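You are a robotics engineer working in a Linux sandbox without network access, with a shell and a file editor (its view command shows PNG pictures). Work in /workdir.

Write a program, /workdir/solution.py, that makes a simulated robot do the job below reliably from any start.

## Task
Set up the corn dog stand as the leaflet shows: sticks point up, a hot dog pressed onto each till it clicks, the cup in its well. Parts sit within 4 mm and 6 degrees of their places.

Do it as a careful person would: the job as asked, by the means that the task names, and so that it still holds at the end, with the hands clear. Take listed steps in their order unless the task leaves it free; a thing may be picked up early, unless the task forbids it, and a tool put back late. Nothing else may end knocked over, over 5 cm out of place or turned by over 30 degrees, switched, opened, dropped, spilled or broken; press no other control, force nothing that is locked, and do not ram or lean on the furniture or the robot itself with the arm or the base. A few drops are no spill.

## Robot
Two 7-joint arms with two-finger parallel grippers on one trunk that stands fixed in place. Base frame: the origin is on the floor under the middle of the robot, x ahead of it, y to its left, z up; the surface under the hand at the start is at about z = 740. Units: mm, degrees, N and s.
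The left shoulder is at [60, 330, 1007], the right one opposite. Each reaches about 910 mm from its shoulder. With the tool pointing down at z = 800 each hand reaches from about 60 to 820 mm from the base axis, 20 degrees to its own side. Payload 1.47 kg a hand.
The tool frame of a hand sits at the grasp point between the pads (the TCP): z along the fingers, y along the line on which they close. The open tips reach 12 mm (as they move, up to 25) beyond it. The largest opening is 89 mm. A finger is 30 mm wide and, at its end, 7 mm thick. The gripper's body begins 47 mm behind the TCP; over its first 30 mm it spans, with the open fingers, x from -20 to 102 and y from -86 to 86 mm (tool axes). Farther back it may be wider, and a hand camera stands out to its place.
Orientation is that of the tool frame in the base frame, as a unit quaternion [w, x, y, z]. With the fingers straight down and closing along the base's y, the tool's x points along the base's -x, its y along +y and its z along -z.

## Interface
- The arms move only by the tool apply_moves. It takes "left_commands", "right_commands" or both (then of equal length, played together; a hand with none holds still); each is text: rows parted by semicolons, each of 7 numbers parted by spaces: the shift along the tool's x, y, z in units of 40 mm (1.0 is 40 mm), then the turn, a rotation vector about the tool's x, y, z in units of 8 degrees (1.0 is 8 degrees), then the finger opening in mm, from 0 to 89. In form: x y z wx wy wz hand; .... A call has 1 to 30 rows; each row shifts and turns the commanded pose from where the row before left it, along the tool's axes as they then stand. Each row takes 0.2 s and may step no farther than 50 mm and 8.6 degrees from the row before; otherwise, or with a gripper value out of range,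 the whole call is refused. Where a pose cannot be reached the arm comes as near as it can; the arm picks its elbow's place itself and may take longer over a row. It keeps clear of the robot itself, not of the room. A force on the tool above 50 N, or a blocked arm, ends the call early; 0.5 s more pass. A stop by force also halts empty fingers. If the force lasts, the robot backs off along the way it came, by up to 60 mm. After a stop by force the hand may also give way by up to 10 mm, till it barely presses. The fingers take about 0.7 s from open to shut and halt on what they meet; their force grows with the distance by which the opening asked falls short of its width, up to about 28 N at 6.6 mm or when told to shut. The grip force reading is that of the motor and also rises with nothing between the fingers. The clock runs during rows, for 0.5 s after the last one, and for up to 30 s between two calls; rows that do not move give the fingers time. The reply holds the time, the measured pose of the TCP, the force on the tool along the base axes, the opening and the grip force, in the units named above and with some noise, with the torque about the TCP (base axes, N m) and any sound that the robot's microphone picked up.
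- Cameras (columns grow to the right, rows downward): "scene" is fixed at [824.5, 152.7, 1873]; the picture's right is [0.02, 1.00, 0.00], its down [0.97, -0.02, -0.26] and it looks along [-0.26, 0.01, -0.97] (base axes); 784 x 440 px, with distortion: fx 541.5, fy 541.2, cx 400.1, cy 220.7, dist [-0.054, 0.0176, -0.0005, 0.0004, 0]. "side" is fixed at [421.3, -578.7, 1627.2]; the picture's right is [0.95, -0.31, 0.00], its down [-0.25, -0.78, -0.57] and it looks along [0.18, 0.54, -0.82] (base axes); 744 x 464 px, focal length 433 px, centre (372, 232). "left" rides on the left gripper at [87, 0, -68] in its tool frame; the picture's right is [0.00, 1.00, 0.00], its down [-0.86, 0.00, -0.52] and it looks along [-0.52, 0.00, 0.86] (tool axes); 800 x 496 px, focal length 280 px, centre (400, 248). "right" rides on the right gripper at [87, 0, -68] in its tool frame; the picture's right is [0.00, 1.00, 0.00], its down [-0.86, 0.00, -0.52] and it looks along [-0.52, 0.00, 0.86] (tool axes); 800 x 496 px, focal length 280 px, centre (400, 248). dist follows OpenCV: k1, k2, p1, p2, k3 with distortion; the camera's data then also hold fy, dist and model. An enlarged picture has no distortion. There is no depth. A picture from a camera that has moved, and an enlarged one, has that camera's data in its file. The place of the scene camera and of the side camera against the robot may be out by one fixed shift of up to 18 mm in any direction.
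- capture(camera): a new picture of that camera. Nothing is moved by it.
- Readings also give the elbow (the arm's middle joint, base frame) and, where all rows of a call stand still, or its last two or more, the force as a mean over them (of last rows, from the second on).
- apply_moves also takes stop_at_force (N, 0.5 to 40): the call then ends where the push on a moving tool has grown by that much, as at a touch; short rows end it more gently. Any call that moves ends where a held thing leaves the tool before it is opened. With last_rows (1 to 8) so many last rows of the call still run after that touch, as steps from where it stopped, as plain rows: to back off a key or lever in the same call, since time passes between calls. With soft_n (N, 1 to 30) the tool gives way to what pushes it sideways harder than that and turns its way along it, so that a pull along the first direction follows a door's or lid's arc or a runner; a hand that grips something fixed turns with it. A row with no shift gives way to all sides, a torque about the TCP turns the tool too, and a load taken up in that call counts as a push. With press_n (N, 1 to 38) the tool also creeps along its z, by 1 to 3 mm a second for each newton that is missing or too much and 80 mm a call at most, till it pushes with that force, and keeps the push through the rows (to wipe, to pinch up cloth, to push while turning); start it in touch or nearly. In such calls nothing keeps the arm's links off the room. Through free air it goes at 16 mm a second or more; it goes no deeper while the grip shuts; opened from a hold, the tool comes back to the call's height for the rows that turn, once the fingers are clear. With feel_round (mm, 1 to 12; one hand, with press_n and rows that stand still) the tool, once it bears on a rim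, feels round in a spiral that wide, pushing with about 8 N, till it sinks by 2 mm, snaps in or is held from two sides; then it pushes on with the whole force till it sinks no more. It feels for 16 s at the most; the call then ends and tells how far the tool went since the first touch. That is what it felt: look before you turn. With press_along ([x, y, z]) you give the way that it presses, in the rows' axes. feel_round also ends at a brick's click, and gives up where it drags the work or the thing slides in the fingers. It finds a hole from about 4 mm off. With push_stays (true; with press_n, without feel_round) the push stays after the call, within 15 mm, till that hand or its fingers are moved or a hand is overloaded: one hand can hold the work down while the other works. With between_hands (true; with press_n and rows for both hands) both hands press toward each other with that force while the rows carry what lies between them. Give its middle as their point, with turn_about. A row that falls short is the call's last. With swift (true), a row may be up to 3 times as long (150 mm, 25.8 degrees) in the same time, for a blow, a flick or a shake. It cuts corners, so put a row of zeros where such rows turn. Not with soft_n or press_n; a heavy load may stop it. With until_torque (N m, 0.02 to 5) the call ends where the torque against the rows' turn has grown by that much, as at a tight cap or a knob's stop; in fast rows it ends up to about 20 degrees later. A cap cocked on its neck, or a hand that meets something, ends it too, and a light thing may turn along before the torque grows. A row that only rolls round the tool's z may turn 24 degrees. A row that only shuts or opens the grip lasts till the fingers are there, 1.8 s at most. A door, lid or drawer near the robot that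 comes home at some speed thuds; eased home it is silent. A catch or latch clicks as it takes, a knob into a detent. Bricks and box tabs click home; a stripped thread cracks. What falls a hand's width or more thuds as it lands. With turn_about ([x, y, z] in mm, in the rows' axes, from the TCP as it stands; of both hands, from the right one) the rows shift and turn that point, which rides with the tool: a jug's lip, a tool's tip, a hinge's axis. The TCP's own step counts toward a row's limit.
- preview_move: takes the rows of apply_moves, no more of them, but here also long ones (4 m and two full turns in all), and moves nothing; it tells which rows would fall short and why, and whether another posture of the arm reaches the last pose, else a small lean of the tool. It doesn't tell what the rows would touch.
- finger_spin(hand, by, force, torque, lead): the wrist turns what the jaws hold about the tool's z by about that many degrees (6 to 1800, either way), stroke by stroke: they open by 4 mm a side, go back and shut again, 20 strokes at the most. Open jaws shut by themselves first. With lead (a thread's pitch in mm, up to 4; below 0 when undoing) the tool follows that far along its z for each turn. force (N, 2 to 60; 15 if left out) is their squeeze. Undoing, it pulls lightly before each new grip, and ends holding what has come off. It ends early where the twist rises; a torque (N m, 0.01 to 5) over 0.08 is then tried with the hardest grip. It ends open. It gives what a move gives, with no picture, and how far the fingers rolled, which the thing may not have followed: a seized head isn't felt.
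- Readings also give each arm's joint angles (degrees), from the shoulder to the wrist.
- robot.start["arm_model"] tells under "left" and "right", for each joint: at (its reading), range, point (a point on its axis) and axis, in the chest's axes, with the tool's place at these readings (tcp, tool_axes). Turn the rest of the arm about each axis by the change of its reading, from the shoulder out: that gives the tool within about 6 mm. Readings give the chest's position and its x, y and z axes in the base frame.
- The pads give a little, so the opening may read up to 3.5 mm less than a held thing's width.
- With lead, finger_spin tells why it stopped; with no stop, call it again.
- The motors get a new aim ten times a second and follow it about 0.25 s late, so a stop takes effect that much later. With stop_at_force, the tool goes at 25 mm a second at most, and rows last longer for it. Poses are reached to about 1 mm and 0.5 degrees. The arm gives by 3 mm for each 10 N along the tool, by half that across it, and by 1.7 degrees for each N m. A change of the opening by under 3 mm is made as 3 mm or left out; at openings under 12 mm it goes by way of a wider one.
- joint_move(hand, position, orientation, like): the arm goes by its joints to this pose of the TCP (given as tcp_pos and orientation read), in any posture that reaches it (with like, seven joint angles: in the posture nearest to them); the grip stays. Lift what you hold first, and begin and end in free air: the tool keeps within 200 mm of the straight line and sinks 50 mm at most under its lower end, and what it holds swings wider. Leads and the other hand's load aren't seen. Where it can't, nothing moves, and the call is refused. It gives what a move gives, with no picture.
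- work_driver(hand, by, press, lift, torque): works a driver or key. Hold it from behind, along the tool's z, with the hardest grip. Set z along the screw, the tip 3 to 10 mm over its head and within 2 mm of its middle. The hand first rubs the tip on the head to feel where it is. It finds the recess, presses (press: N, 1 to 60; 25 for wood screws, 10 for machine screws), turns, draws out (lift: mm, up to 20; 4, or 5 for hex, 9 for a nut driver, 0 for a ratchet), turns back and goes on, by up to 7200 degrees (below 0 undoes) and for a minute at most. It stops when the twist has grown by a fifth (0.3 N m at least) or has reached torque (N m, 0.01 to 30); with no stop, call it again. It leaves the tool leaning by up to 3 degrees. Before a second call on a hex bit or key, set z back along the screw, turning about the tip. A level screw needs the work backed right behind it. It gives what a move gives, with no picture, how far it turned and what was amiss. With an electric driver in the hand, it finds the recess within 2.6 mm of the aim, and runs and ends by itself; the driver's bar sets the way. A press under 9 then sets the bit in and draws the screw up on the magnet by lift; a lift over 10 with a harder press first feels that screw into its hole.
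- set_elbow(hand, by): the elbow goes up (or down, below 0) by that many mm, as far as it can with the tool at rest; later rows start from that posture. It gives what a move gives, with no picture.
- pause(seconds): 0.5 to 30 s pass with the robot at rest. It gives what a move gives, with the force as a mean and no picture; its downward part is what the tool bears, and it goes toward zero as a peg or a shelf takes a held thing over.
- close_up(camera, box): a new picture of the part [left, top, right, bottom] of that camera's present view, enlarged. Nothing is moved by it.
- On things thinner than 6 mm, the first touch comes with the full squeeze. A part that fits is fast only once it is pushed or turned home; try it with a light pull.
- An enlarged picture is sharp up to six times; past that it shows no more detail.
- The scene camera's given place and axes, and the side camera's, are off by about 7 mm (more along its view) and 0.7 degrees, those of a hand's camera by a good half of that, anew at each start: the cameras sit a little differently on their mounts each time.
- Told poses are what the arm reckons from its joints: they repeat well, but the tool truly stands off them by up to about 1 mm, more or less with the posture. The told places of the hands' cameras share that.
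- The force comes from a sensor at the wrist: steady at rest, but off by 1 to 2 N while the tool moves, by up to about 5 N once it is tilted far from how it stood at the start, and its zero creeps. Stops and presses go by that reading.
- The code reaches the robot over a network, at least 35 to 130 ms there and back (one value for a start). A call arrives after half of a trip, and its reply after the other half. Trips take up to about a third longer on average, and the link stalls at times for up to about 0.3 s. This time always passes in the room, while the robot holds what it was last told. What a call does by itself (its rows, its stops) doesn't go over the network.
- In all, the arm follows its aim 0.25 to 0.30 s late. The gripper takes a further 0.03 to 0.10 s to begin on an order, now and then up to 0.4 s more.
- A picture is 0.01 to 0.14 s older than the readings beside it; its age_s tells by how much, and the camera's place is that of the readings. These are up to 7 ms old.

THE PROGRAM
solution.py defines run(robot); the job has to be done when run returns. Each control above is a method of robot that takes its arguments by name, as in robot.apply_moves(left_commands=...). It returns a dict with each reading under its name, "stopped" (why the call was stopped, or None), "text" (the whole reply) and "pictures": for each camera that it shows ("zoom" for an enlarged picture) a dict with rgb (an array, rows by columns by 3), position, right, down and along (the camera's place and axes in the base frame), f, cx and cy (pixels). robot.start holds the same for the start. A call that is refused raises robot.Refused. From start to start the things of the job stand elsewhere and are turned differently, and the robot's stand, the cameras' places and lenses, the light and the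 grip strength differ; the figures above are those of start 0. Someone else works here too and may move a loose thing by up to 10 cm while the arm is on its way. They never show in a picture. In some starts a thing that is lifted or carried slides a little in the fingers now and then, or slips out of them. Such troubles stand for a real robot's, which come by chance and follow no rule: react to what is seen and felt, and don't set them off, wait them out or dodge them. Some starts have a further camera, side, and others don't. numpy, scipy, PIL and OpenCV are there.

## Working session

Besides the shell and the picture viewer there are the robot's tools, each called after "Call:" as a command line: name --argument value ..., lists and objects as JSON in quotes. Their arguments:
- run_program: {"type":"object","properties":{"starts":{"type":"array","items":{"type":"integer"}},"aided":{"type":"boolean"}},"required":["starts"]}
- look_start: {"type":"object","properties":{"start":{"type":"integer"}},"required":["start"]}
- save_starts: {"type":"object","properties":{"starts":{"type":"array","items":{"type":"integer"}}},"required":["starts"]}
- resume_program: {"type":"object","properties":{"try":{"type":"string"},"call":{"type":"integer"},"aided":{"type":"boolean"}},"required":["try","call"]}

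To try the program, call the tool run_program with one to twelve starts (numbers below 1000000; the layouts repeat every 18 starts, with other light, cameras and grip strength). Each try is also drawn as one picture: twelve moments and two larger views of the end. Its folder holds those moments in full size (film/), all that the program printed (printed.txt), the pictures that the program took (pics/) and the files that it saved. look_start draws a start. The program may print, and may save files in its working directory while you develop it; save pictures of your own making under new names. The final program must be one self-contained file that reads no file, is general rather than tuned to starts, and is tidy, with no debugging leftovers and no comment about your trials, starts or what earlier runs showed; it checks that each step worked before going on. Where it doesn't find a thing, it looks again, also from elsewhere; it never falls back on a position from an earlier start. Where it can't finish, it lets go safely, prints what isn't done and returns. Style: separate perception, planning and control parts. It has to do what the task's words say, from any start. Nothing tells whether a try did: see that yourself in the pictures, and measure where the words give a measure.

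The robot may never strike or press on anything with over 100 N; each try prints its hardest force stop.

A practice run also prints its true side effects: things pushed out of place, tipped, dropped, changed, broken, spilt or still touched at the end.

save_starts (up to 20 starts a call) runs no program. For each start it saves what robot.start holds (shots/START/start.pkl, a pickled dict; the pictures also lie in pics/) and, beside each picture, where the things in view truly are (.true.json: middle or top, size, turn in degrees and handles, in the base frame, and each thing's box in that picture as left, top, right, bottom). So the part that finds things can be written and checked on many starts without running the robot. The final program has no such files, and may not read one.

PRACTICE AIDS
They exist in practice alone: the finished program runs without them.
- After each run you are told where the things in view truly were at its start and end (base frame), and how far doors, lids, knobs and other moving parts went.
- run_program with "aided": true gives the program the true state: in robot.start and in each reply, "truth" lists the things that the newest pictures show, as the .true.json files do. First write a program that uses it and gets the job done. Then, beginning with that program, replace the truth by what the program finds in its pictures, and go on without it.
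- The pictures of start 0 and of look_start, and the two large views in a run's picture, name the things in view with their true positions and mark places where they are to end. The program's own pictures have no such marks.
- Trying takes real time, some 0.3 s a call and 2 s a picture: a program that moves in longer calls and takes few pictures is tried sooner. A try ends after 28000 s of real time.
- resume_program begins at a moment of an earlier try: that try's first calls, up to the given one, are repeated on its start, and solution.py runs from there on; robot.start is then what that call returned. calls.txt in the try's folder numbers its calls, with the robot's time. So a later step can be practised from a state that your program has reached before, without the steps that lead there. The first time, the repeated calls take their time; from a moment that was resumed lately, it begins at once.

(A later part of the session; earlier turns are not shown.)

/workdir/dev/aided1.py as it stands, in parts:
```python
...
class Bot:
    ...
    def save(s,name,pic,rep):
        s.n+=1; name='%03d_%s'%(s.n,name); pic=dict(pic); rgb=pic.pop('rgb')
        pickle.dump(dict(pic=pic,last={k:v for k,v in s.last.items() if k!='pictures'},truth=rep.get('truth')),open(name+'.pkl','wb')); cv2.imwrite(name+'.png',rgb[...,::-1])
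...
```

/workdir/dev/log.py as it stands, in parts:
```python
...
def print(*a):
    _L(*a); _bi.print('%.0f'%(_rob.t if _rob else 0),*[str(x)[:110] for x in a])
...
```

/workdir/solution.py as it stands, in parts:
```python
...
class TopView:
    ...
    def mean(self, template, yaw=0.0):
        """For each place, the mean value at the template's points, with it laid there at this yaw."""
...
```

Call:
run_program --starts '[1032,1033,1034,1035,1036,1037,1038,1039,1040,1041]'

```text
start 1032: the program ran to its end; ended at 870 s after 518 calls; force stops 0; side effects: none; picture: runs/051_start1032/film.png
truly, at the start (base frame, mm): skewer block middle [507.0, -48.0, 758.0], turned -83.0 degrees; pointed stick middle [545.0, 266.0, 761.0], turned 171.0 degrees; pointed stick middle [588.0, 259.0, 761.0], turned 171.0 degrees; pointed stick middle [630.0, 252.0, 761.0], turned 171.0 degrees; pointed stick middle [673.0, 245.0, 761.0], turned 171.0 degrees; pointed stick middle [715.0, 239.0, 761.0], turned 171.0 degrees; pointed stick middle [758.0, 232.0, 761.0], turned 171.0 degrees; dipping cup middle [716.0, -59.0, 805.0], turned 109.0 degrees; hot dog middle [449.0, -406.0, 760.0], turned -175.0 degrees; hot dog middle [492.0, -404.0, 760.0], turned -175.0 degrees; hot dog middle [535.0, -403.0, 760.0], turned -175.0 degrees; hot dog middle [578.0, -401.0, 760.0], turned -175.0 degrees; hot dog middle [620.0, -399.0, 760.0], turned -175.0 degrees; hot dog middle [663.0, -397.0, 760.0], turned -175.0 degrees; ribbed board middle [556.0, -402.0, 750.0], turned -88.0 degrees; stick rest middle [652.0, 249.0, 751.0], turned -99.0 degrees
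truly, at the end (base frame, mm): skewer block middle [507.0, -48.0, 758.0], turned -83.0 degrees; pointed stick middle [518.0, -122.0, 821.0], turned -105.0 degrees; pointed stick middle [510.0, -77.0, 821.0], turned -109.0 degrees; pointed stick middle [506.0, -31.0, 821.0], turned -126.0 degrees; pointed stick middle [499.0, 15.0, 821.0], turned -123.0 degrees; pointed stick middle [496.0, 61.0, 821.0], turned -136.0 degrees; pointed stick middle [488.0, 108.0, 821.0], turned -150.0 degrees; dipping cup middle [524.0, -184.0, 817.0], turned -167.0 degrees; hot dog middle [488.0, 109.0, 895.0], turned 76.0 degrees; hot dog middle [497.0, 62.0, 895.0], turned 8.0 degrees; hot dog middle [498.0, 15.0, 895.0], turned 7.0 degrees; hot dog middle [506.0, -31.0, 895.0], turned 8.0 degrees; hot dog middle [510.0, -79.0, 895.0], turned -3.0 degrees; hot dog middle [519.0, -122.0, 895.0], turned 116.0 degrees; ribbed board middle [556.0, -402.0, 750.0], turned -88.0 degrees
Straightening: the hot dogs are 5.0, 4.9, 4.7, 4.6, 4.1, 3.6 mm off.
Straightening: the hot dogs are 2.8, 2.4, 3.6, 3.9, 3.8, 4.5 mm off.
Straightening: the hot dogs are 3.3, 2.8, 4.1, 3.1, 3.0, 2.6 mm off.
Straightening: the hot dogs are 3.4, 3.0, 3.7, 3.6, 3.1, 3.9 mm off.
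Straightening: the hot dogs are 4.2, 3.3, 4.1, 3.0, 3.4, 2.6 mm off.
Straightening: the hot dogs are 2.7, 3.6, 2.4, 3.3, 3.9, 3.0 mm off.
Straightening: the hot dogs are 3.1, 2.4, 2.8, 3.7, 3.9, 3.2 mm off.
Straightening: the hot dogs are 3.9, 3.0, 3.6, 2.2, 2.1, 3.2 mm off.
Straightening: the hot dogs are 3.7, 3.2, 3.2, 3.0, 2.3, 4.1 mm off.
Straightening: the hot dogs are 2.3, 3.5, 4.2, 3.0, 2.4, 3.1 mm off.
Straightening: the hot dogs are 2.2, 3.9, 1.8, 4.1, 2.3, 2.5 mm off.
All parts are in; the hot dogs are 2.7, 3.4, 1.6, 1.5, 2.7, 3.4 mm off.
The stand is set up.

start 1033: the program ran to its end; ended at 890 s after 523 calls; force stops 0; side effects: none; picture: runs/051_start1033/film.png
truly, at the start (base frame, mm): skewer block middle [609.0, 57.0, 758.0], turned -4.0 degrees; pointed stick middle [590.0, 352.0, 761.0], turned 165.0 degrees; pointed stick middle [632.0, 341.0, 761.0], turned 165.0 degrees; pointed stick middle [673.0, 330.0, 761.0], turned 165.0 degrees; pointed stick middle [715.0, 319.0, 761.0], turned 165.0 degrees; pointed stick middle [756.0, 308.0, 761.0], turned 165.0 degrees; pointed stick middle [798.0, 297.0, 761.0], turned 165.0 degrees; dipping cup middle [673.0, -94.0, 805.0], turned -27.0 degrees; hot dog middle [549.0, -392.0, 760.0], turned -162.0 degrees; hot dog middle [590.0, -380.0, 760.0], turned -162.0 degrees; hot dog middle [631.0, -368.0, 760.0], turned -162.0 degrees; hot dog middle [673.0, -356.0, 760.0], turned -162.0 degrees; hot dog middle [714.0, -345.0, 760.0], turned -162.0 degrees; hot dog middle [755.0, -333.0, 760.0], turned -162.0 degrees; ribbed board middle [652.0, -362.0, 750.0], turned -74.0 degrees
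truly, at the end (base frame, mm): skewer block middle [609.0, 57.0, 758.0], turned -4.0 degrees; pointed stick middle [683.0, 51.0, 821.0], turned -86.0 degrees; pointed stick middle [637.0, 55.0, 821.0], turned -71.0 degrees; pointed stick middle [592.0, 60.0, 821.0], turned -83.0 degrees; pointed stick middle [547.0, 62.0, 821.0], turned -79.0 degrees; pointed stick middle [499.0, 64.0, 821.0], turned -72.0 degrees; pointed stick middle [454.0, 66.0, 821.0], turned -82.0 degrees; dipping cup middle [746.0, 49.0, 817.0], turned -18.0 degrees; hot dog middle [682.0, 50.0, 895.0], turned 15.0 degrees; hot dog middle [635.0, 54.0, 895.0], turned -22.0 degrees; hot dog middle [592.0, 61.0, 895.0], turned -34.0 degrees; hot dog middle [548.0, 63.0, 895.0], turned -34.0 degrees; hot dog middle [498.0, 62.0, 895.0], turned -43.0 degrees; hot dog middle [452.0, 65.0, 895.0], turned -34.0 degrees; muffin middle [475.0, -880.0, 756.0], turned -40.0 degrees
Straightening: the hot dogs are 4.1, 2.8, 4.9, 4.0, 5.5, 4.7 mm off.
Straightening: the hot dogs are 4.4, 4.2, 3.6, 1.7, 2.5, 3.5 mm off.
Straightening: the hot dogs are 2.4, 4.1, 3.6, 2.6, 2.6, 3.9 mm off.
All parts are in; the hot dogs are 2.9, 3.1, 3.2, 3.2, 2.9, 2.7 mm off.
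The stand is set up.

start 1034: the program ran to its end; ended at 646 s after 393 calls; force stops 0; side effects: none; picture: runs/051_start1034/film.png
truly, at the start (base frame, mm): skewer block middle [518.0, 67.0, 758.0], turned -93.0 degrees; pointed stick middle [366.0, 457.0, 761.0], turned 149.0 degrees; pointed stick middle [403.0, 435.0, 761.0], turned 149.0 degrees; pointed stick middle [440.0, 413.0, 761.0], turned 149.0 degrees; pointed stick middle [476.0, 391.0, 761.0], turned 149.0 degrees; pointed stick middle [513.0, 369.0, 761.0], turned 149.0 degrees; pointed stick middle [550.0, 346.0, 761.0], turned 149.0 degrees; dipping cup middle [372.0, -84.0, 805.0], turned -100.0 degrees; hot dog middle [484.0, -295.0, 760.0], turned -159.0 degrees; hot dog middle [525.0, -281.0, 760.0], turned -159.0 degrees; hot dog middle [566.0, -268.0, 760.0], turned -159.0 degrees; hot dog middle [607.0, -254.0, 760.0], turned -159.0 degrees; hot dog middle [648.0, -241.0, 760.0], turned -159.0 degrees; hot dog middle [689.0, -227.0, 760.0], turned -159.0 degrees; ribbed board middle [586.0, -261.0, 750.0], turned -72.0 degrees; stick rest middle [458.0, 402.0, 751.0], turned -121.0 degrees
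truly, at the end (base frame, mm): skewer block middle [518.0, 67.0, 758.0], turned -93.0 degrees; pointed stick middle [515.0, -9.0, 821.0], turned -38.0 degrees; pointed stick middle [516.0, 37.0, 821.0], turned -55.0 degrees; pointed stick middle [517.0, 85.0, 821.0], turned -63.0 degrees; pointed stick middle [519.0, 130.0, 821.0], turned -64.0 degrees; pointed stick middle [522.0, 177.0, 821.0], turned -61.0 degrees; pointed stick middle [526.0, 221.0, 821.0], turned -103.0 degrees; dipping cup middle [511.0, -70.0, 817.0], turned -11.0 degrees; hot dog middle [527.0, 220.0, 895.0], turned 27.0 degrees; hot dog middle [522.0, 178.0, 895.0], turned 16.0 degrees; hot dog middle [517.0, 131.0, 895.0], turned 7.0 degrees; hot dog middle [516.0, 85.0, 895.0], turned 6.0 degrees; hot dog middle [515.0, 36.0, 895.0], turned 13.0 degrees; hot dog middle [515.0, -10.0, 895.0], turned 15.0 degrees; muffin middle [375.0, -780.0, 756.0], turned -40.0 degrees; muffin middle [460.0, -770.0, 756.0], turned 10.0 degrees
Straightening: the hot dogs are 4.6, 4.0, 4.6, 4.3, 4.1, 3.1 mm off.
Straightening: the hot dogs are 4.5, 3.2, 2.1, 1.6, 2.2, 4.3 mm off.
Straightening: the hot dogs are 2.9, 3.3, 2.9, 2.3, 2.6, 3.8 mm off.
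Straightening: the hot dogs are 3.2, 3.7, 3.6, 2.8, 3.4, 2.3 mm off.
All parts are in; the hot dogs are 3.3, 2.1, 3.5, 2.8, 3.2, 2.4 mm off.
The stand is set up.

start 1035: the program ran to its end; ended at 900 s after 525 calls; force stops 0; side effects: none; picture: runs/051_start1035/film.png
truly, at the start (base frame, mm): skewer block middle [620.0, -51.0, 758.0], turned 33.0 degrees; pointed stick middle [510.0, 199.0, 761.0], turned -158.0 degrees; pointed stick middle [550.0, 215.0, 761.0], turned -158.0 degrees; pointed stick middle [590.0, 231.0, 761.0], turned -158.0 degrees; pointed stick middle [630.0, 248.0, 761.0], turned -158.0 degrees; pointed stick middle [670.0, 264.0, 761.0], turned -158.0 degrees; pointed stick middle [709.0, 280.0, 761.0], turned -158.0 degrees; dipping cup middle [795.0, -381.0, 805.0], turned -39.0 degrees; hot dog middle [474.0, -402.0, 760.0], turned -165.0 degrees; hot dog middle [516.0, -392.0, 760.0], turned -165.0 degrees; hot dog middle [558.0, -383.0, 760.0], turned -165.0 degrees; hot dog middle [600.0, -373.0, 760.0], turned -165.0 degrees; hot dog middle [642.0, -364.0, 760.0], turned -165.0 degrees; hot dog middle [684.0, -355.0, 760.0], turned -165.0 degrees; stick rest middle [610.0, 240.0, 751.0], turned -68.0 degrees; ribbed board middle [579.0, -378.0, 750.0], turned -77.0 degrees
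truly, at the end (base frame, mm): skewer block middle [620.0, -51.0, 758.0], turned 33.0 degrees; pointed stick middle [684.0, -12.0, 821.0], turned -80.0 degrees; pointed stick middle [646.0, -36.0, 821.0], turned -35.0 degrees; pointed stick middle [607.0, -61.0, 821.0], turned -21.0 degrees; pointed stick middle [568.0, -86.0, 821.0], turned -35.0 degrees; pointed stick middle [529.0, -108.0, 821.0], turned -36.0 degrees; pointed stick middle [489.0, -134.0, 821.0], turned -61.0 degrees; dipping cup middle [735.0, 23.0, 817.0], turned 30.0 degrees; hot dog middle [684.0, -13.0, 895.0], turned 0.0 degrees; hot dog middle [647.0, -37.0, 895.0], turned -19.0 degrees; hot dog middle [608.0, -62.0, 895.0], turned -7.0 degrees; hot dog middle [569.0, -86.0, 895.0], turned -46.0 degrees; hot dog middle [529.0, -107.0, 895.0], turned -37.0 degrees; hot dog middle [488.0, -134.0, 895.0], turned -50.0 degrees
Straightening: the hot dogs are 2.7, 4.1, 4.8, 4.8, 4.5, 3.9 mm off.
Straightening: the hot dogs are 3.9, 3.9, 3.3, 1.5, 3.1, 3.2 mm off.
Straightening: the hot dogs are 2.1, 3.6, 4.2, 3.3, 4.1, 2.7 mm off.
Straightening: the hot dogs are 2.1, 4.1, 3.5, 2.7, 3.5, 3.6 mm off.
Straightening: the hot dogs are 2.1, 3.6, 3.9, 2.9, 3.6, 3.7 mm off.
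Straightening: the hot dogs are 4.4, 3.9, 1.3, 2.5, 4.2, 5.9 mm off.
Straightening: the hot dogs are 3.5, 3.3, 3.6, 4.9, 5.6, 4.0 mm off.
Straightening: the hot dogs are 4.4, 4.9, 4.1, 2.7, 2.9, 2.8 mm off.
All parts are in; the hot dogs are 1.5, 2.9, 2.4, 3.2, 3.0, 2.6 mm off.
The stand is set up.

start 1036: the program ran to its end; ended at 655 s after 386 calls; force stops 0; side effects: none; picture: runs/051_start1036/film.png
truly, at the start (base frame, mm): skewer block middle [495.0, 134.0, 758.0], turned -13.0 degrees; pointed stick middle [417.0, 421.0, 761.0], turned -176.0 degrees; pointed stick middle [460.0, 424.0, 761.0], turned -176.0 degrees; pointed stick middle [502.0, 428.0, 761.0], turned -176.0 degrees; pointed stick middle [545.0, 431.0, 761.0], turned -176.0 degrees; pointed stick middle [588.0, 434.0, 761.0], turned -176.0 degrees; pointed stick middle [631.0, 437.0, 761.0], turned -176.0 degrees; dipping cup middle [701.0, -282.0, 805.0], turned -106.0 degrees; hot dog middle [391.0, -258.0, 760.0], turned -170.0 degrees; hot dog middle [433.0, -252.0, 760.0], turned -170.0 degrees; hot dog middle [476.0, -247.0, 760.0], turned -170.0 degrees; hot dog middle [519.0, -241.0, 760.0], turned -170.0 degrees; hot dog middle [561.0, -236.0, 760.0], turned -170.0 degrees; hot dog middle [604.0, -231.0, 760.0], turned -170.0 degrees; stick rest middle [524.0, 429.0, 751.0], turned -86.0 degrees; ribbed board middle [497.0, -244.0, 750.0], turned -83.0 degrees
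truly, at the end (base frame, mm): skewer block middle [495.0, 134.0, 758.0], turned -13.0 degrees; pointed stick middle [567.0, 118.0, 821.0], turned -83.0 degrees; pointed stick middle [522.0, 129.0, 821.0], turned -82.0 degrees; pointed stick middle [479.0, 139.0, 821.0], turned -85.0 degrees; pointed stick middle [432.0, 148.0, 821.0], turned -94.0 degrees; pointed stick middle [390.0, 159.0, 821.0], turned 63.0 degrees; pointed stick middle [345.0, 170.0, 821.0], turned 79.0 degrees; dipping cup middle [628.0, 104.0, 817.0], turned -51.0 degrees; hot dog middle [566.0, 119.0, 895.0], turned 58.0 degrees; hot dog middle [521.0, 130.0, 895.0], turned 85.0 degrees; hot dog middle [480.0, 140.0, 895.0], turned 78.0 degrees; hot dog middle [431.0, 148.0, 895.0], turned 27.0 degrees; hot dog middle [391.0, 159.0, 895.0], turned 9.0 degrees; hot dog middle [346.0, 172.0, 895.0], turned 10.0 degrees; muffin middle [375.0, -780.0, 756.0], turned -40.0 degrees; muffin middle [460.0, -770.0, 756.0], turned 10.0 degrees
Straightening: the hot dogs are 3.1, 4.3, 4.6, 4.9, 5.2, 4.8 mm off.
Straightening: the hot dogs are 3.6, 3.3, 2.2, 1.5, 1.5, 3.1 mm off.
Straightening: the hot dogs are 2.1, 3.6, 2.4, 1.5, 2.0, 4.0 mm off.
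All parts are in; the hot dogs are 2.7, 1.8, 2.5, 2.1, 2.0, 2.5 mm off.
The stand is set up.

start 1037: the program ran to its end; ended at 654 s after 400 calls; force stops 0; side effects: none; picture: runs/051_start1037/film.png
truly, at the start (base frame, mm): skewer block middle [504.0, -53.0, 758.0], turned 71.0 degrees; pointed stick middle [459.0, 279.0, 761.0], turned -174.0 degrees; pointed stick middle [502.0, 284.0, 761.0], turned -174.0 degrees; pointed stick middle [545.0, 288.0, 761.0], turned -174.0 degrees; pointed stick middle [587.0, 293.0, 761.0], turned -174.0 degrees; pointed stick middle [630.0, 298.0, 761.0], turned -174.0 degrees; pointed stick middle [673.0, 303.0, 761.0], turned -174.0 degrees; dipping cup middle [656.0, -39.0, 805.0], turned -93.0 degrees; hot dog middle [570.0, -348.0, 760.0], turned -180.0 degrees; hot dog middle [613.0, -349.0, 760.0], turned -180.0 degrees; hot dog middle [656.0, -351.0, 760.0], turned -180.0 degrees; hot dog middle [699.0, -352.0, 760.0], turned -180.0 degrees; hot dog middle [742.0, -354.0, 760.0], turned -180.0 degrees; hot dog middle [785.0, -355.0, 760.0], turned -180.0 degrees; stick rest middle [566.0, 291.0, 751.0], turned -84.0 degrees; ribbed board middle [677.0, -352.0, 750.0], turned -92.0 degrees
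truly, at the end (base frame, mm): skewer block middle [504.0, -53.0, 758.0], turned 71.0 degrees; pointed stick middle [455.0, -200.0, 821.0], turned -117.0 degrees; pointed stick middle [468.0, -157.0, 821.0], turned -126.0 degrees; pointed stick middle [485.0, -113.0, 821.0], turned -118.0 degrees; pointed stick middle [497.0, -70.0, 821.0], turned -116.0 degrees; pointed stick middle [513.0, -26.0, 821.0], turned -116.0 degrees; pointed stick middle [530.0, 18.0, 821.0], turned -119.0 degrees; dipping cup middle [548.0, 77.0, 817.0], turned -102.0 degrees; hot dog middle [531.0, 19.0, 895.0], turned -17.0 degrees; hot dog middle [512.0, -27.0, 895.0], turned -9.0 degrees; hot dog middle [496.0, -70.0, 895.0], turned -11.0 degrees; hot dog middle [486.0, -113.0, 895.0], turned -17.0 degrees; hot dog middle [467.0, -157.0, 895.0], turned 113.0 degrees; hot dog middle [457.0, -200.0, 895.0], turned 114.0 degrees; muffin middle [425.0, -880.0, 756.0], turned -40.0 degrees; muffin middle [510.0, -870.0, 756.0], turned 10.0 degrees
Straightening: the hot dogs are 4.5, 4.8, 4.7, 5.1, 4.8, 5.3 mm off.
Straightening: the hot dogs are 3.2, 2.7, 2.5, 1.6, 3.1, 3.6 mm off.
Straightening: the hot dogs are 3.7, 2.6, 3.0, 2.1, 2.8, 1.6 mm off.
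Straightening: the hot dogs are 2.5, 3.4, 3.3, 2.4, 3.6, 1.8 mm off.
Straightening: the hot dogs are 2.2, 3.2, 3.9, 2.8, 2.0, 1.8 mm off.
Straightening: the hot dogs are 2.6, 3.7, 1.6, 2.2, 1.4, 2.6 mm off.
All parts are in; the hot dogs are 2.4, 2.4, 1.4, 3.2, 2.5, 1.7 mm off.
The stand is set up.

start 1038: the program ran to its end; ended at 674 s after 407 calls; force stops 0; side effects: none; picture: runs/051_start1038/film.png
truly, at the start (base frame, mm): skewer block middle [496.0, 46.0, 758.0], turned 54.0 degrees; pointed stick middle [370.0, 393.0, 761.0], turned 172.0 degrees; pointed stick middle [413.0, 387.0, 761.0], turned 172.0 degrees; pointed stick middle [455.0, 381.0, 761.0], turned 172.0 degrees; pointed stick middle [498.0, 374.0, 761.0], turned 172.0 degrees; pointed stick middle [541.0, 368.0, 761.0], turned 172.0 degrees; pointed stick middle [583.0, 362.0, 761.0], turned 172.0 degrees; dipping cup middle [688.0, 74.0, 805.0], turned 1.0 degrees; hot dog middle [379.0, -222.0, 760.0], turned 156.0 degrees; hot dog middle [417.0, -242.0, 760.0], turned 156.0 degrees; hot dog middle [455.0, -261.0, 760.0], turned 156.0 degrees; hot dog middle [494.0, -280.0, 760.0], turned 156.0 degrees; hot dog middle [532.0, -300.0, 760.0], turned 156.0 degrees; hot dog middle [571.0, -319.0, 760.0], turned 156.0 degrees; ribbed board middle [475.0, -271.0, 750.0], turned -117.0 degrees; stick rest middle [477.0, 378.0, 751.0], turned -98.0 degrees
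truly, at the end (base frame, mm): skewer block middle [496.0, 46.0, 758.0], turned 54.0 degrees; pointed stick middle [404.0, -80.0, 821.0], turned -107.0 degrees; pointed stick middle [540.0, 107.0, 821.0], turned -88.0 degrees; pointed stick middle [433.0, -43.0, 821.0], turned -97.0 degrees; pointed stick middle [514.0, 69.0, 821.0], turned -7.0 degrees; pointed stick middle [460.0, -7.0, 821.0], turned -59.0 degrees; pointed stick middle [486.0, 33.0, 821.0], turned -46.0 degrees; dipping cup middle [576.0, 157.0, 817.0], turned -36.0 degrees; hot dog middle [541.0, 106.0, 895.0], turned 22.0 degrees; hot dog middle [515.0, 69.0, 895.0], turned -5.0 degrees; hot dog middle [485.0, 34.0, 895.0], turned 83.0 degrees; hot dog middle [461.0, -8.0, 895.0], turned 112.0 degrees; hot dog middle [435.0, -44.0, 895.0], turned 112.0 degrees; hot dog middle [403.0, -79.0, 895.0], turned -27.0 degrees; muffin middle [375.0, -830.0, 756.0], turned -40.0 degrees; muffin middle [460.0, -820.0, 756.0], turned 10.0 degrees
Straightening: the hot dogs are 1.6, 4.6, 5.2, 5.1, 4.4, 5.5 mm off.
Straightening: the hot dogs are 2.0, 2.8, 2.9, 4.5, 2.0, 1.5 mm off.
Straightening: the hot dogs are 2.7, 2.9, 4.0, 2.8, 2.1, 1.4 mm off.
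Straightening: the hot dogs are 2.9, 3.6, 2.4, 2.4, 2.2, 1.5 mm off.
All parts are in; the hot dogs are 3.2, 1.8, 2.6, 2.6, 2.4, 1.6 mm off.
The stand is set up.

start 1039: the program ran to its end; ended at 615 s after 380 calls; force stops 0; side effects: none; picture: runs/051_start1039/film.png
truly, at the start (base frame, mm): skewer block middle [531.0, 1.0, 758.0], turned -105.0 degrees; pointed stick middle [447.0, 317.0, 761.0], turned 179.0 degrees; pointed stick middle [490.0, 317.0, 761.0], turned 179.0 degrees; pointed stick middle [533.0, 316.0, 761.0], turned 179.0 degrees; pointed stick middle [576.0, 316.0, 761.0], turned 179.0 degrees; pointed stick middle [619.0, 315.0, 761.0], turned 179.0 degrees; pointed stick middle [662.0, 315.0, 761.0], turned 179.0 degrees; dipping cup middle [777.0, -210.0, 805.0], turned -133.0 degrees; hot dog middle [382.0, -278.0, 760.0], turned 180.0 degrees; hot dog middle [425.0, -280.0, 760.0], turned 180.0 degrees; hot dog middle [468.0, -282.0, 760.0], turned 180.0 degrees; hot dog middle [511.0, -284.0, 760.0], turned 180.0 degrees; hot dog middle [554.0, -285.0, 760.0], turned 180.0 degrees; hot dog middle [597.0, -287.0, 760.0], turned 180.0 degrees; stick rest middle [555.0, 316.0, 751.0], turned -91.0 degrees; ribbed board middle [490.0, -283.0, 750.0], turned -93.0 degrees
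truly, at the end (base frame, mm): skewer block middle [531.0, 1.0, 758.0], turned -105.0 degrees; pointed stick middle [512.0, -70.0, 821.0], turned -48.0 degrees; pointed stick middle [523.0, -26.0, 821.0], turned -114.0 degrees; pointed stick middle [536.0, 17.0, 821.0], turned -112.0 degrees; pointed stick middle [548.0, 61.0, 821.0], turned -124.0 degrees; pointed stick middle [560.0, 108.0, 821.0], turned -127.0 degrees; pointed stick middle [570.0, 151.0, 821.0], turned -114.0 degrees; dipping cup middle [496.0, -131.0, 817.0], turned -43.0 degrees; hot dog middle [569.0, 151.0, 895.0], turned 57.0 degrees; hot dog middle [560.0, 110.0, 895.0], turned 15.0 degrees; hot dog middle [549.0, 60.0, 895.0], turned 3.0 degrees; hot dog middle [537.0, 15.0, 895.0], turned 55.0 degrees; hot dog middle [523.0, -26.0, 895.0], turned -4.0 degrees; hot dog middle [511.0, -69.0, 895.0], turned 54.0 degrees; muffin middle [375.0, -830.0, 756.0], turned -40.0 degrees; muffin middle [460.0, -820.0, 756.0], turned 10.0 degrees
Straightening: the hot dogs are 5.3, 4.8, 5.0, 5.2, 4.6, 2.6 mm off.
Straightening: the hot dogs are 2.3, 4.2, 4.3, 2.7, 0.7, 4.2 mm off.
Straightening: the hot dogs are 3.6, 3.2, 2.7, 2.9, 1.4, 2.1 mm off.
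All parts are in; the hot dogs are 1.7, 3.2, 2.8, 3.0, 1.2, 2.3 mm off.
The stand is set up.

start 1040: the program ran to its end; ended at 752 s after 442 calls; force stops 0; side effects: none; picture: runs/051_start1040/film.png
truly, at the start (base frame, mm): skewer block middle [593.0, -104.0, 758.0], turned -89.0 degrees; pointed stick middle [637.0, 171.0, 761.0], turned -176.0 degrees; pointed stick middle [680.0, 174.0, 761.0], turned -176.0 degrees; pointed stick middle [723.0, 177.0, 761.0], turned -176.0 degrees; pointed stick middle [766.0, 179.0, 761.0], turned -176.0 degrees; pointed stick middle [809.0, 182.0, 761.0], turned -176.0 degrees; pointed stick middle [852.0, 185.0, 761.0], turned -176.0 degrees; dipping cup middle [857.0, -226.0, 805.0], turned -169.0 degrees; hot dog middle [501.0, -409.0, 760.0], turned 177.0 degrees; hot dog middle [544.0, -413.0, 760.0], turned 177.0 degrees; hot dog middle [587.0, -417.0, 760.0], turned 177.0 degrees; hot dog middle [629.0, -421.0, 760.0], turned 177.0 degrees; hot dog middle [672.0, -425.0, 760.0], turned 177.0 degrees; hot dog middle [715.0, -428.0, 760.0], turned 177.0 degrees; ribbed board middle [608.0, -419.0, 750.0], turned -95.0 degrees
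truly, at the end (base frame, mm): skewer block middle [593.0, -104.0, 758.0], turned -89.0 degrees; pointed stick middle [594.0, -180.0, 821.0], turned -97.0 degrees; pointed stick middle [593.0, -132.0, 821.0], turned -95.0 degrees; pointed stick middle [592.0, -86.0, 821.0], turned -46.0 degrees; pointed stick middle [593.0, -41.0, 821.0], turned -66.0 degrees; pointed stick middle [591.0, 6.0, 821.0], turned -112.0 degrees; pointed stick middle [588.0, 51.0, 821.0], turned -136.0 degrees; dipping cup middle [596.0, -241.0, 817.0], turned -87.0 degrees; hot dog middle [587.0, 52.0, 895.0], turned 1.0 degrees; hot dog middle [591.0, 7.0, 895.0], turned 5.0 degrees; hot dog middle [593.0, -40.0, 895.0], turned 2.0 degrees; hot dog middle [591.0, -85.0, 895.0], turned 111.0 degrees; hot dog middle [591.0, -132.0, 895.0], turned 69.0 degrees; hot dog middle [593.0, -181.0, 895.0], turned -22.0 degrees
Straightening: the hot dogs are 4.6, 5.0, 5.0, 4.5, 1.7, 4.7 mm off.
Straightening: the hot dogs are 4.7, 4.4, 3.4, 4.1, 4.2, 1.3 mm off.
Straightening: the hot dogs are 3.3, 5.3, 4.3, 2.3, 2.7, 1.9 mm off.
Straightening: the hot dogs are 3.7, 3.4, 2.8, 2.3, 2.5, 2.3 mm off.
Straightening: the hot dogs are 2.4, 3.7, 3.2, 2.6, 3.0, 2.3 mm off.
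Straightening: the hot dogs are 3.0, 1.8, 4.2, 3.0, 3.4, 2.9 mm off.
All parts are in; the hot dogs are 2.8, 2.6, 1.9, 3.0, 3.2, 2.7 mm off.
The stand is set up.

start 1041: the program ran to its end; ended at 677 s after 387 calls; force stops 0; side effects: none; picture: runs/051_start1041/film.png
truly, at the start (base frame, mm): skewer block middle [616.0, 3.0, 758.0], turned 66.0 degrees; pointed stick middle [550.0, 336.0, 761.0], turned 175.0 degrees; pointed stick middle [593.0, 332.0, 761.0], turned 175.0 degrees; pointed stick middle [635.0, 328.0, 761.0], turned 175.0 degrees; pointed stick middle [678.0, 324.0, 761.0], turned 175.0 degrees; pointed stick middle [721.0, 320.0, 761.0], turned 175.0 degrees; pointed stick middle [764.0, 316.0, 761.0], turned 175.0 degrees; dipping cup middle [805.0, 73.0, 805.0], turned -142.0 degrees; hot dog middle [587.0, -412.0, 760.0], turned -147.0 degrees; hot dog middle [624.0, -390.0, 760.0], turned -147.0 degrees; hot dog middle [661.0, -368.0, 760.0], turned -147.0 degrees; hot dog middle [698.0, -346.0, 760.0], turned -147.0 degrees; hot dog middle [735.0, -324.0, 760.0], turned -147.0 degrees; hot dog middle [772.0, -303.0, 760.0], turned -147.0 degrees; muffin middle [525.0, -880.0, 756.0], turned -40.0 degrees
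truly, at the end (base frame, mm): skewer block middle [616.0, 3.0, 758.0], turned 66.0 degrees; pointed stick middle [552.0, -139.0, 821.0], turned -95.0 degrees; pointed stick middle [570.0, -97.0, 821.0], turned -96.0 degrees; pointed stick middle [589.0, -55.0, 821.0], turned -101.0 degrees; pointed stick middle [611.0, -13.0, 821.0], turned -93.0 degrees; pointed stick middle [629.0, 30.0, 821.0], turned -107.0 degrees; pointed stick middle [646.0, 72.0, 821.0], turned -100.0 degrees; dipping cup middle [673.0, 129.0, 817.0], turned 162.0 degrees; hot dog middle [644.0, 72.0, 895.0], turned 5.0 degrees; hot dog middle [631.0, 29.0, 895.0], turned -15.0 degrees; hot dog middle [612.0, -13.0, 895.0], turned -4.0 degrees; hot dog middle [588.0, -57.0, 895.0], turned -25.0 degrees; hot dog middle [569.0, -98.0, 895.0], turned -35.0 degrees; hot dog middle [551.0, -139.0, 895.0], turned -34.0 degrees; muffin middle [525.0, -880.0, 756.0], turned -40.0 degrees
Straightening: the hot dogs are 3.5, 5.0, 4.5, 5.2, 4.7, 4.1 mm off.
Straightening: the hot dogs are 4.0, 2.3, 1.9, 2.5, 2.3, 2.2 mm off.
Straightening: the hot dogs are 1.7, 2.7, 3.1, 3.8, 3.5, 2.8 mm off.
Straightening: the hot dogs are 1.9, 3.0, 2.8, 2.2, 3.7, 2.8 mm off.
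All parts are in; the hot dogs are 2.2, 3.5, 3.3, 2.3, 1.8, 3.0 mm off.
The stand is set up.
```

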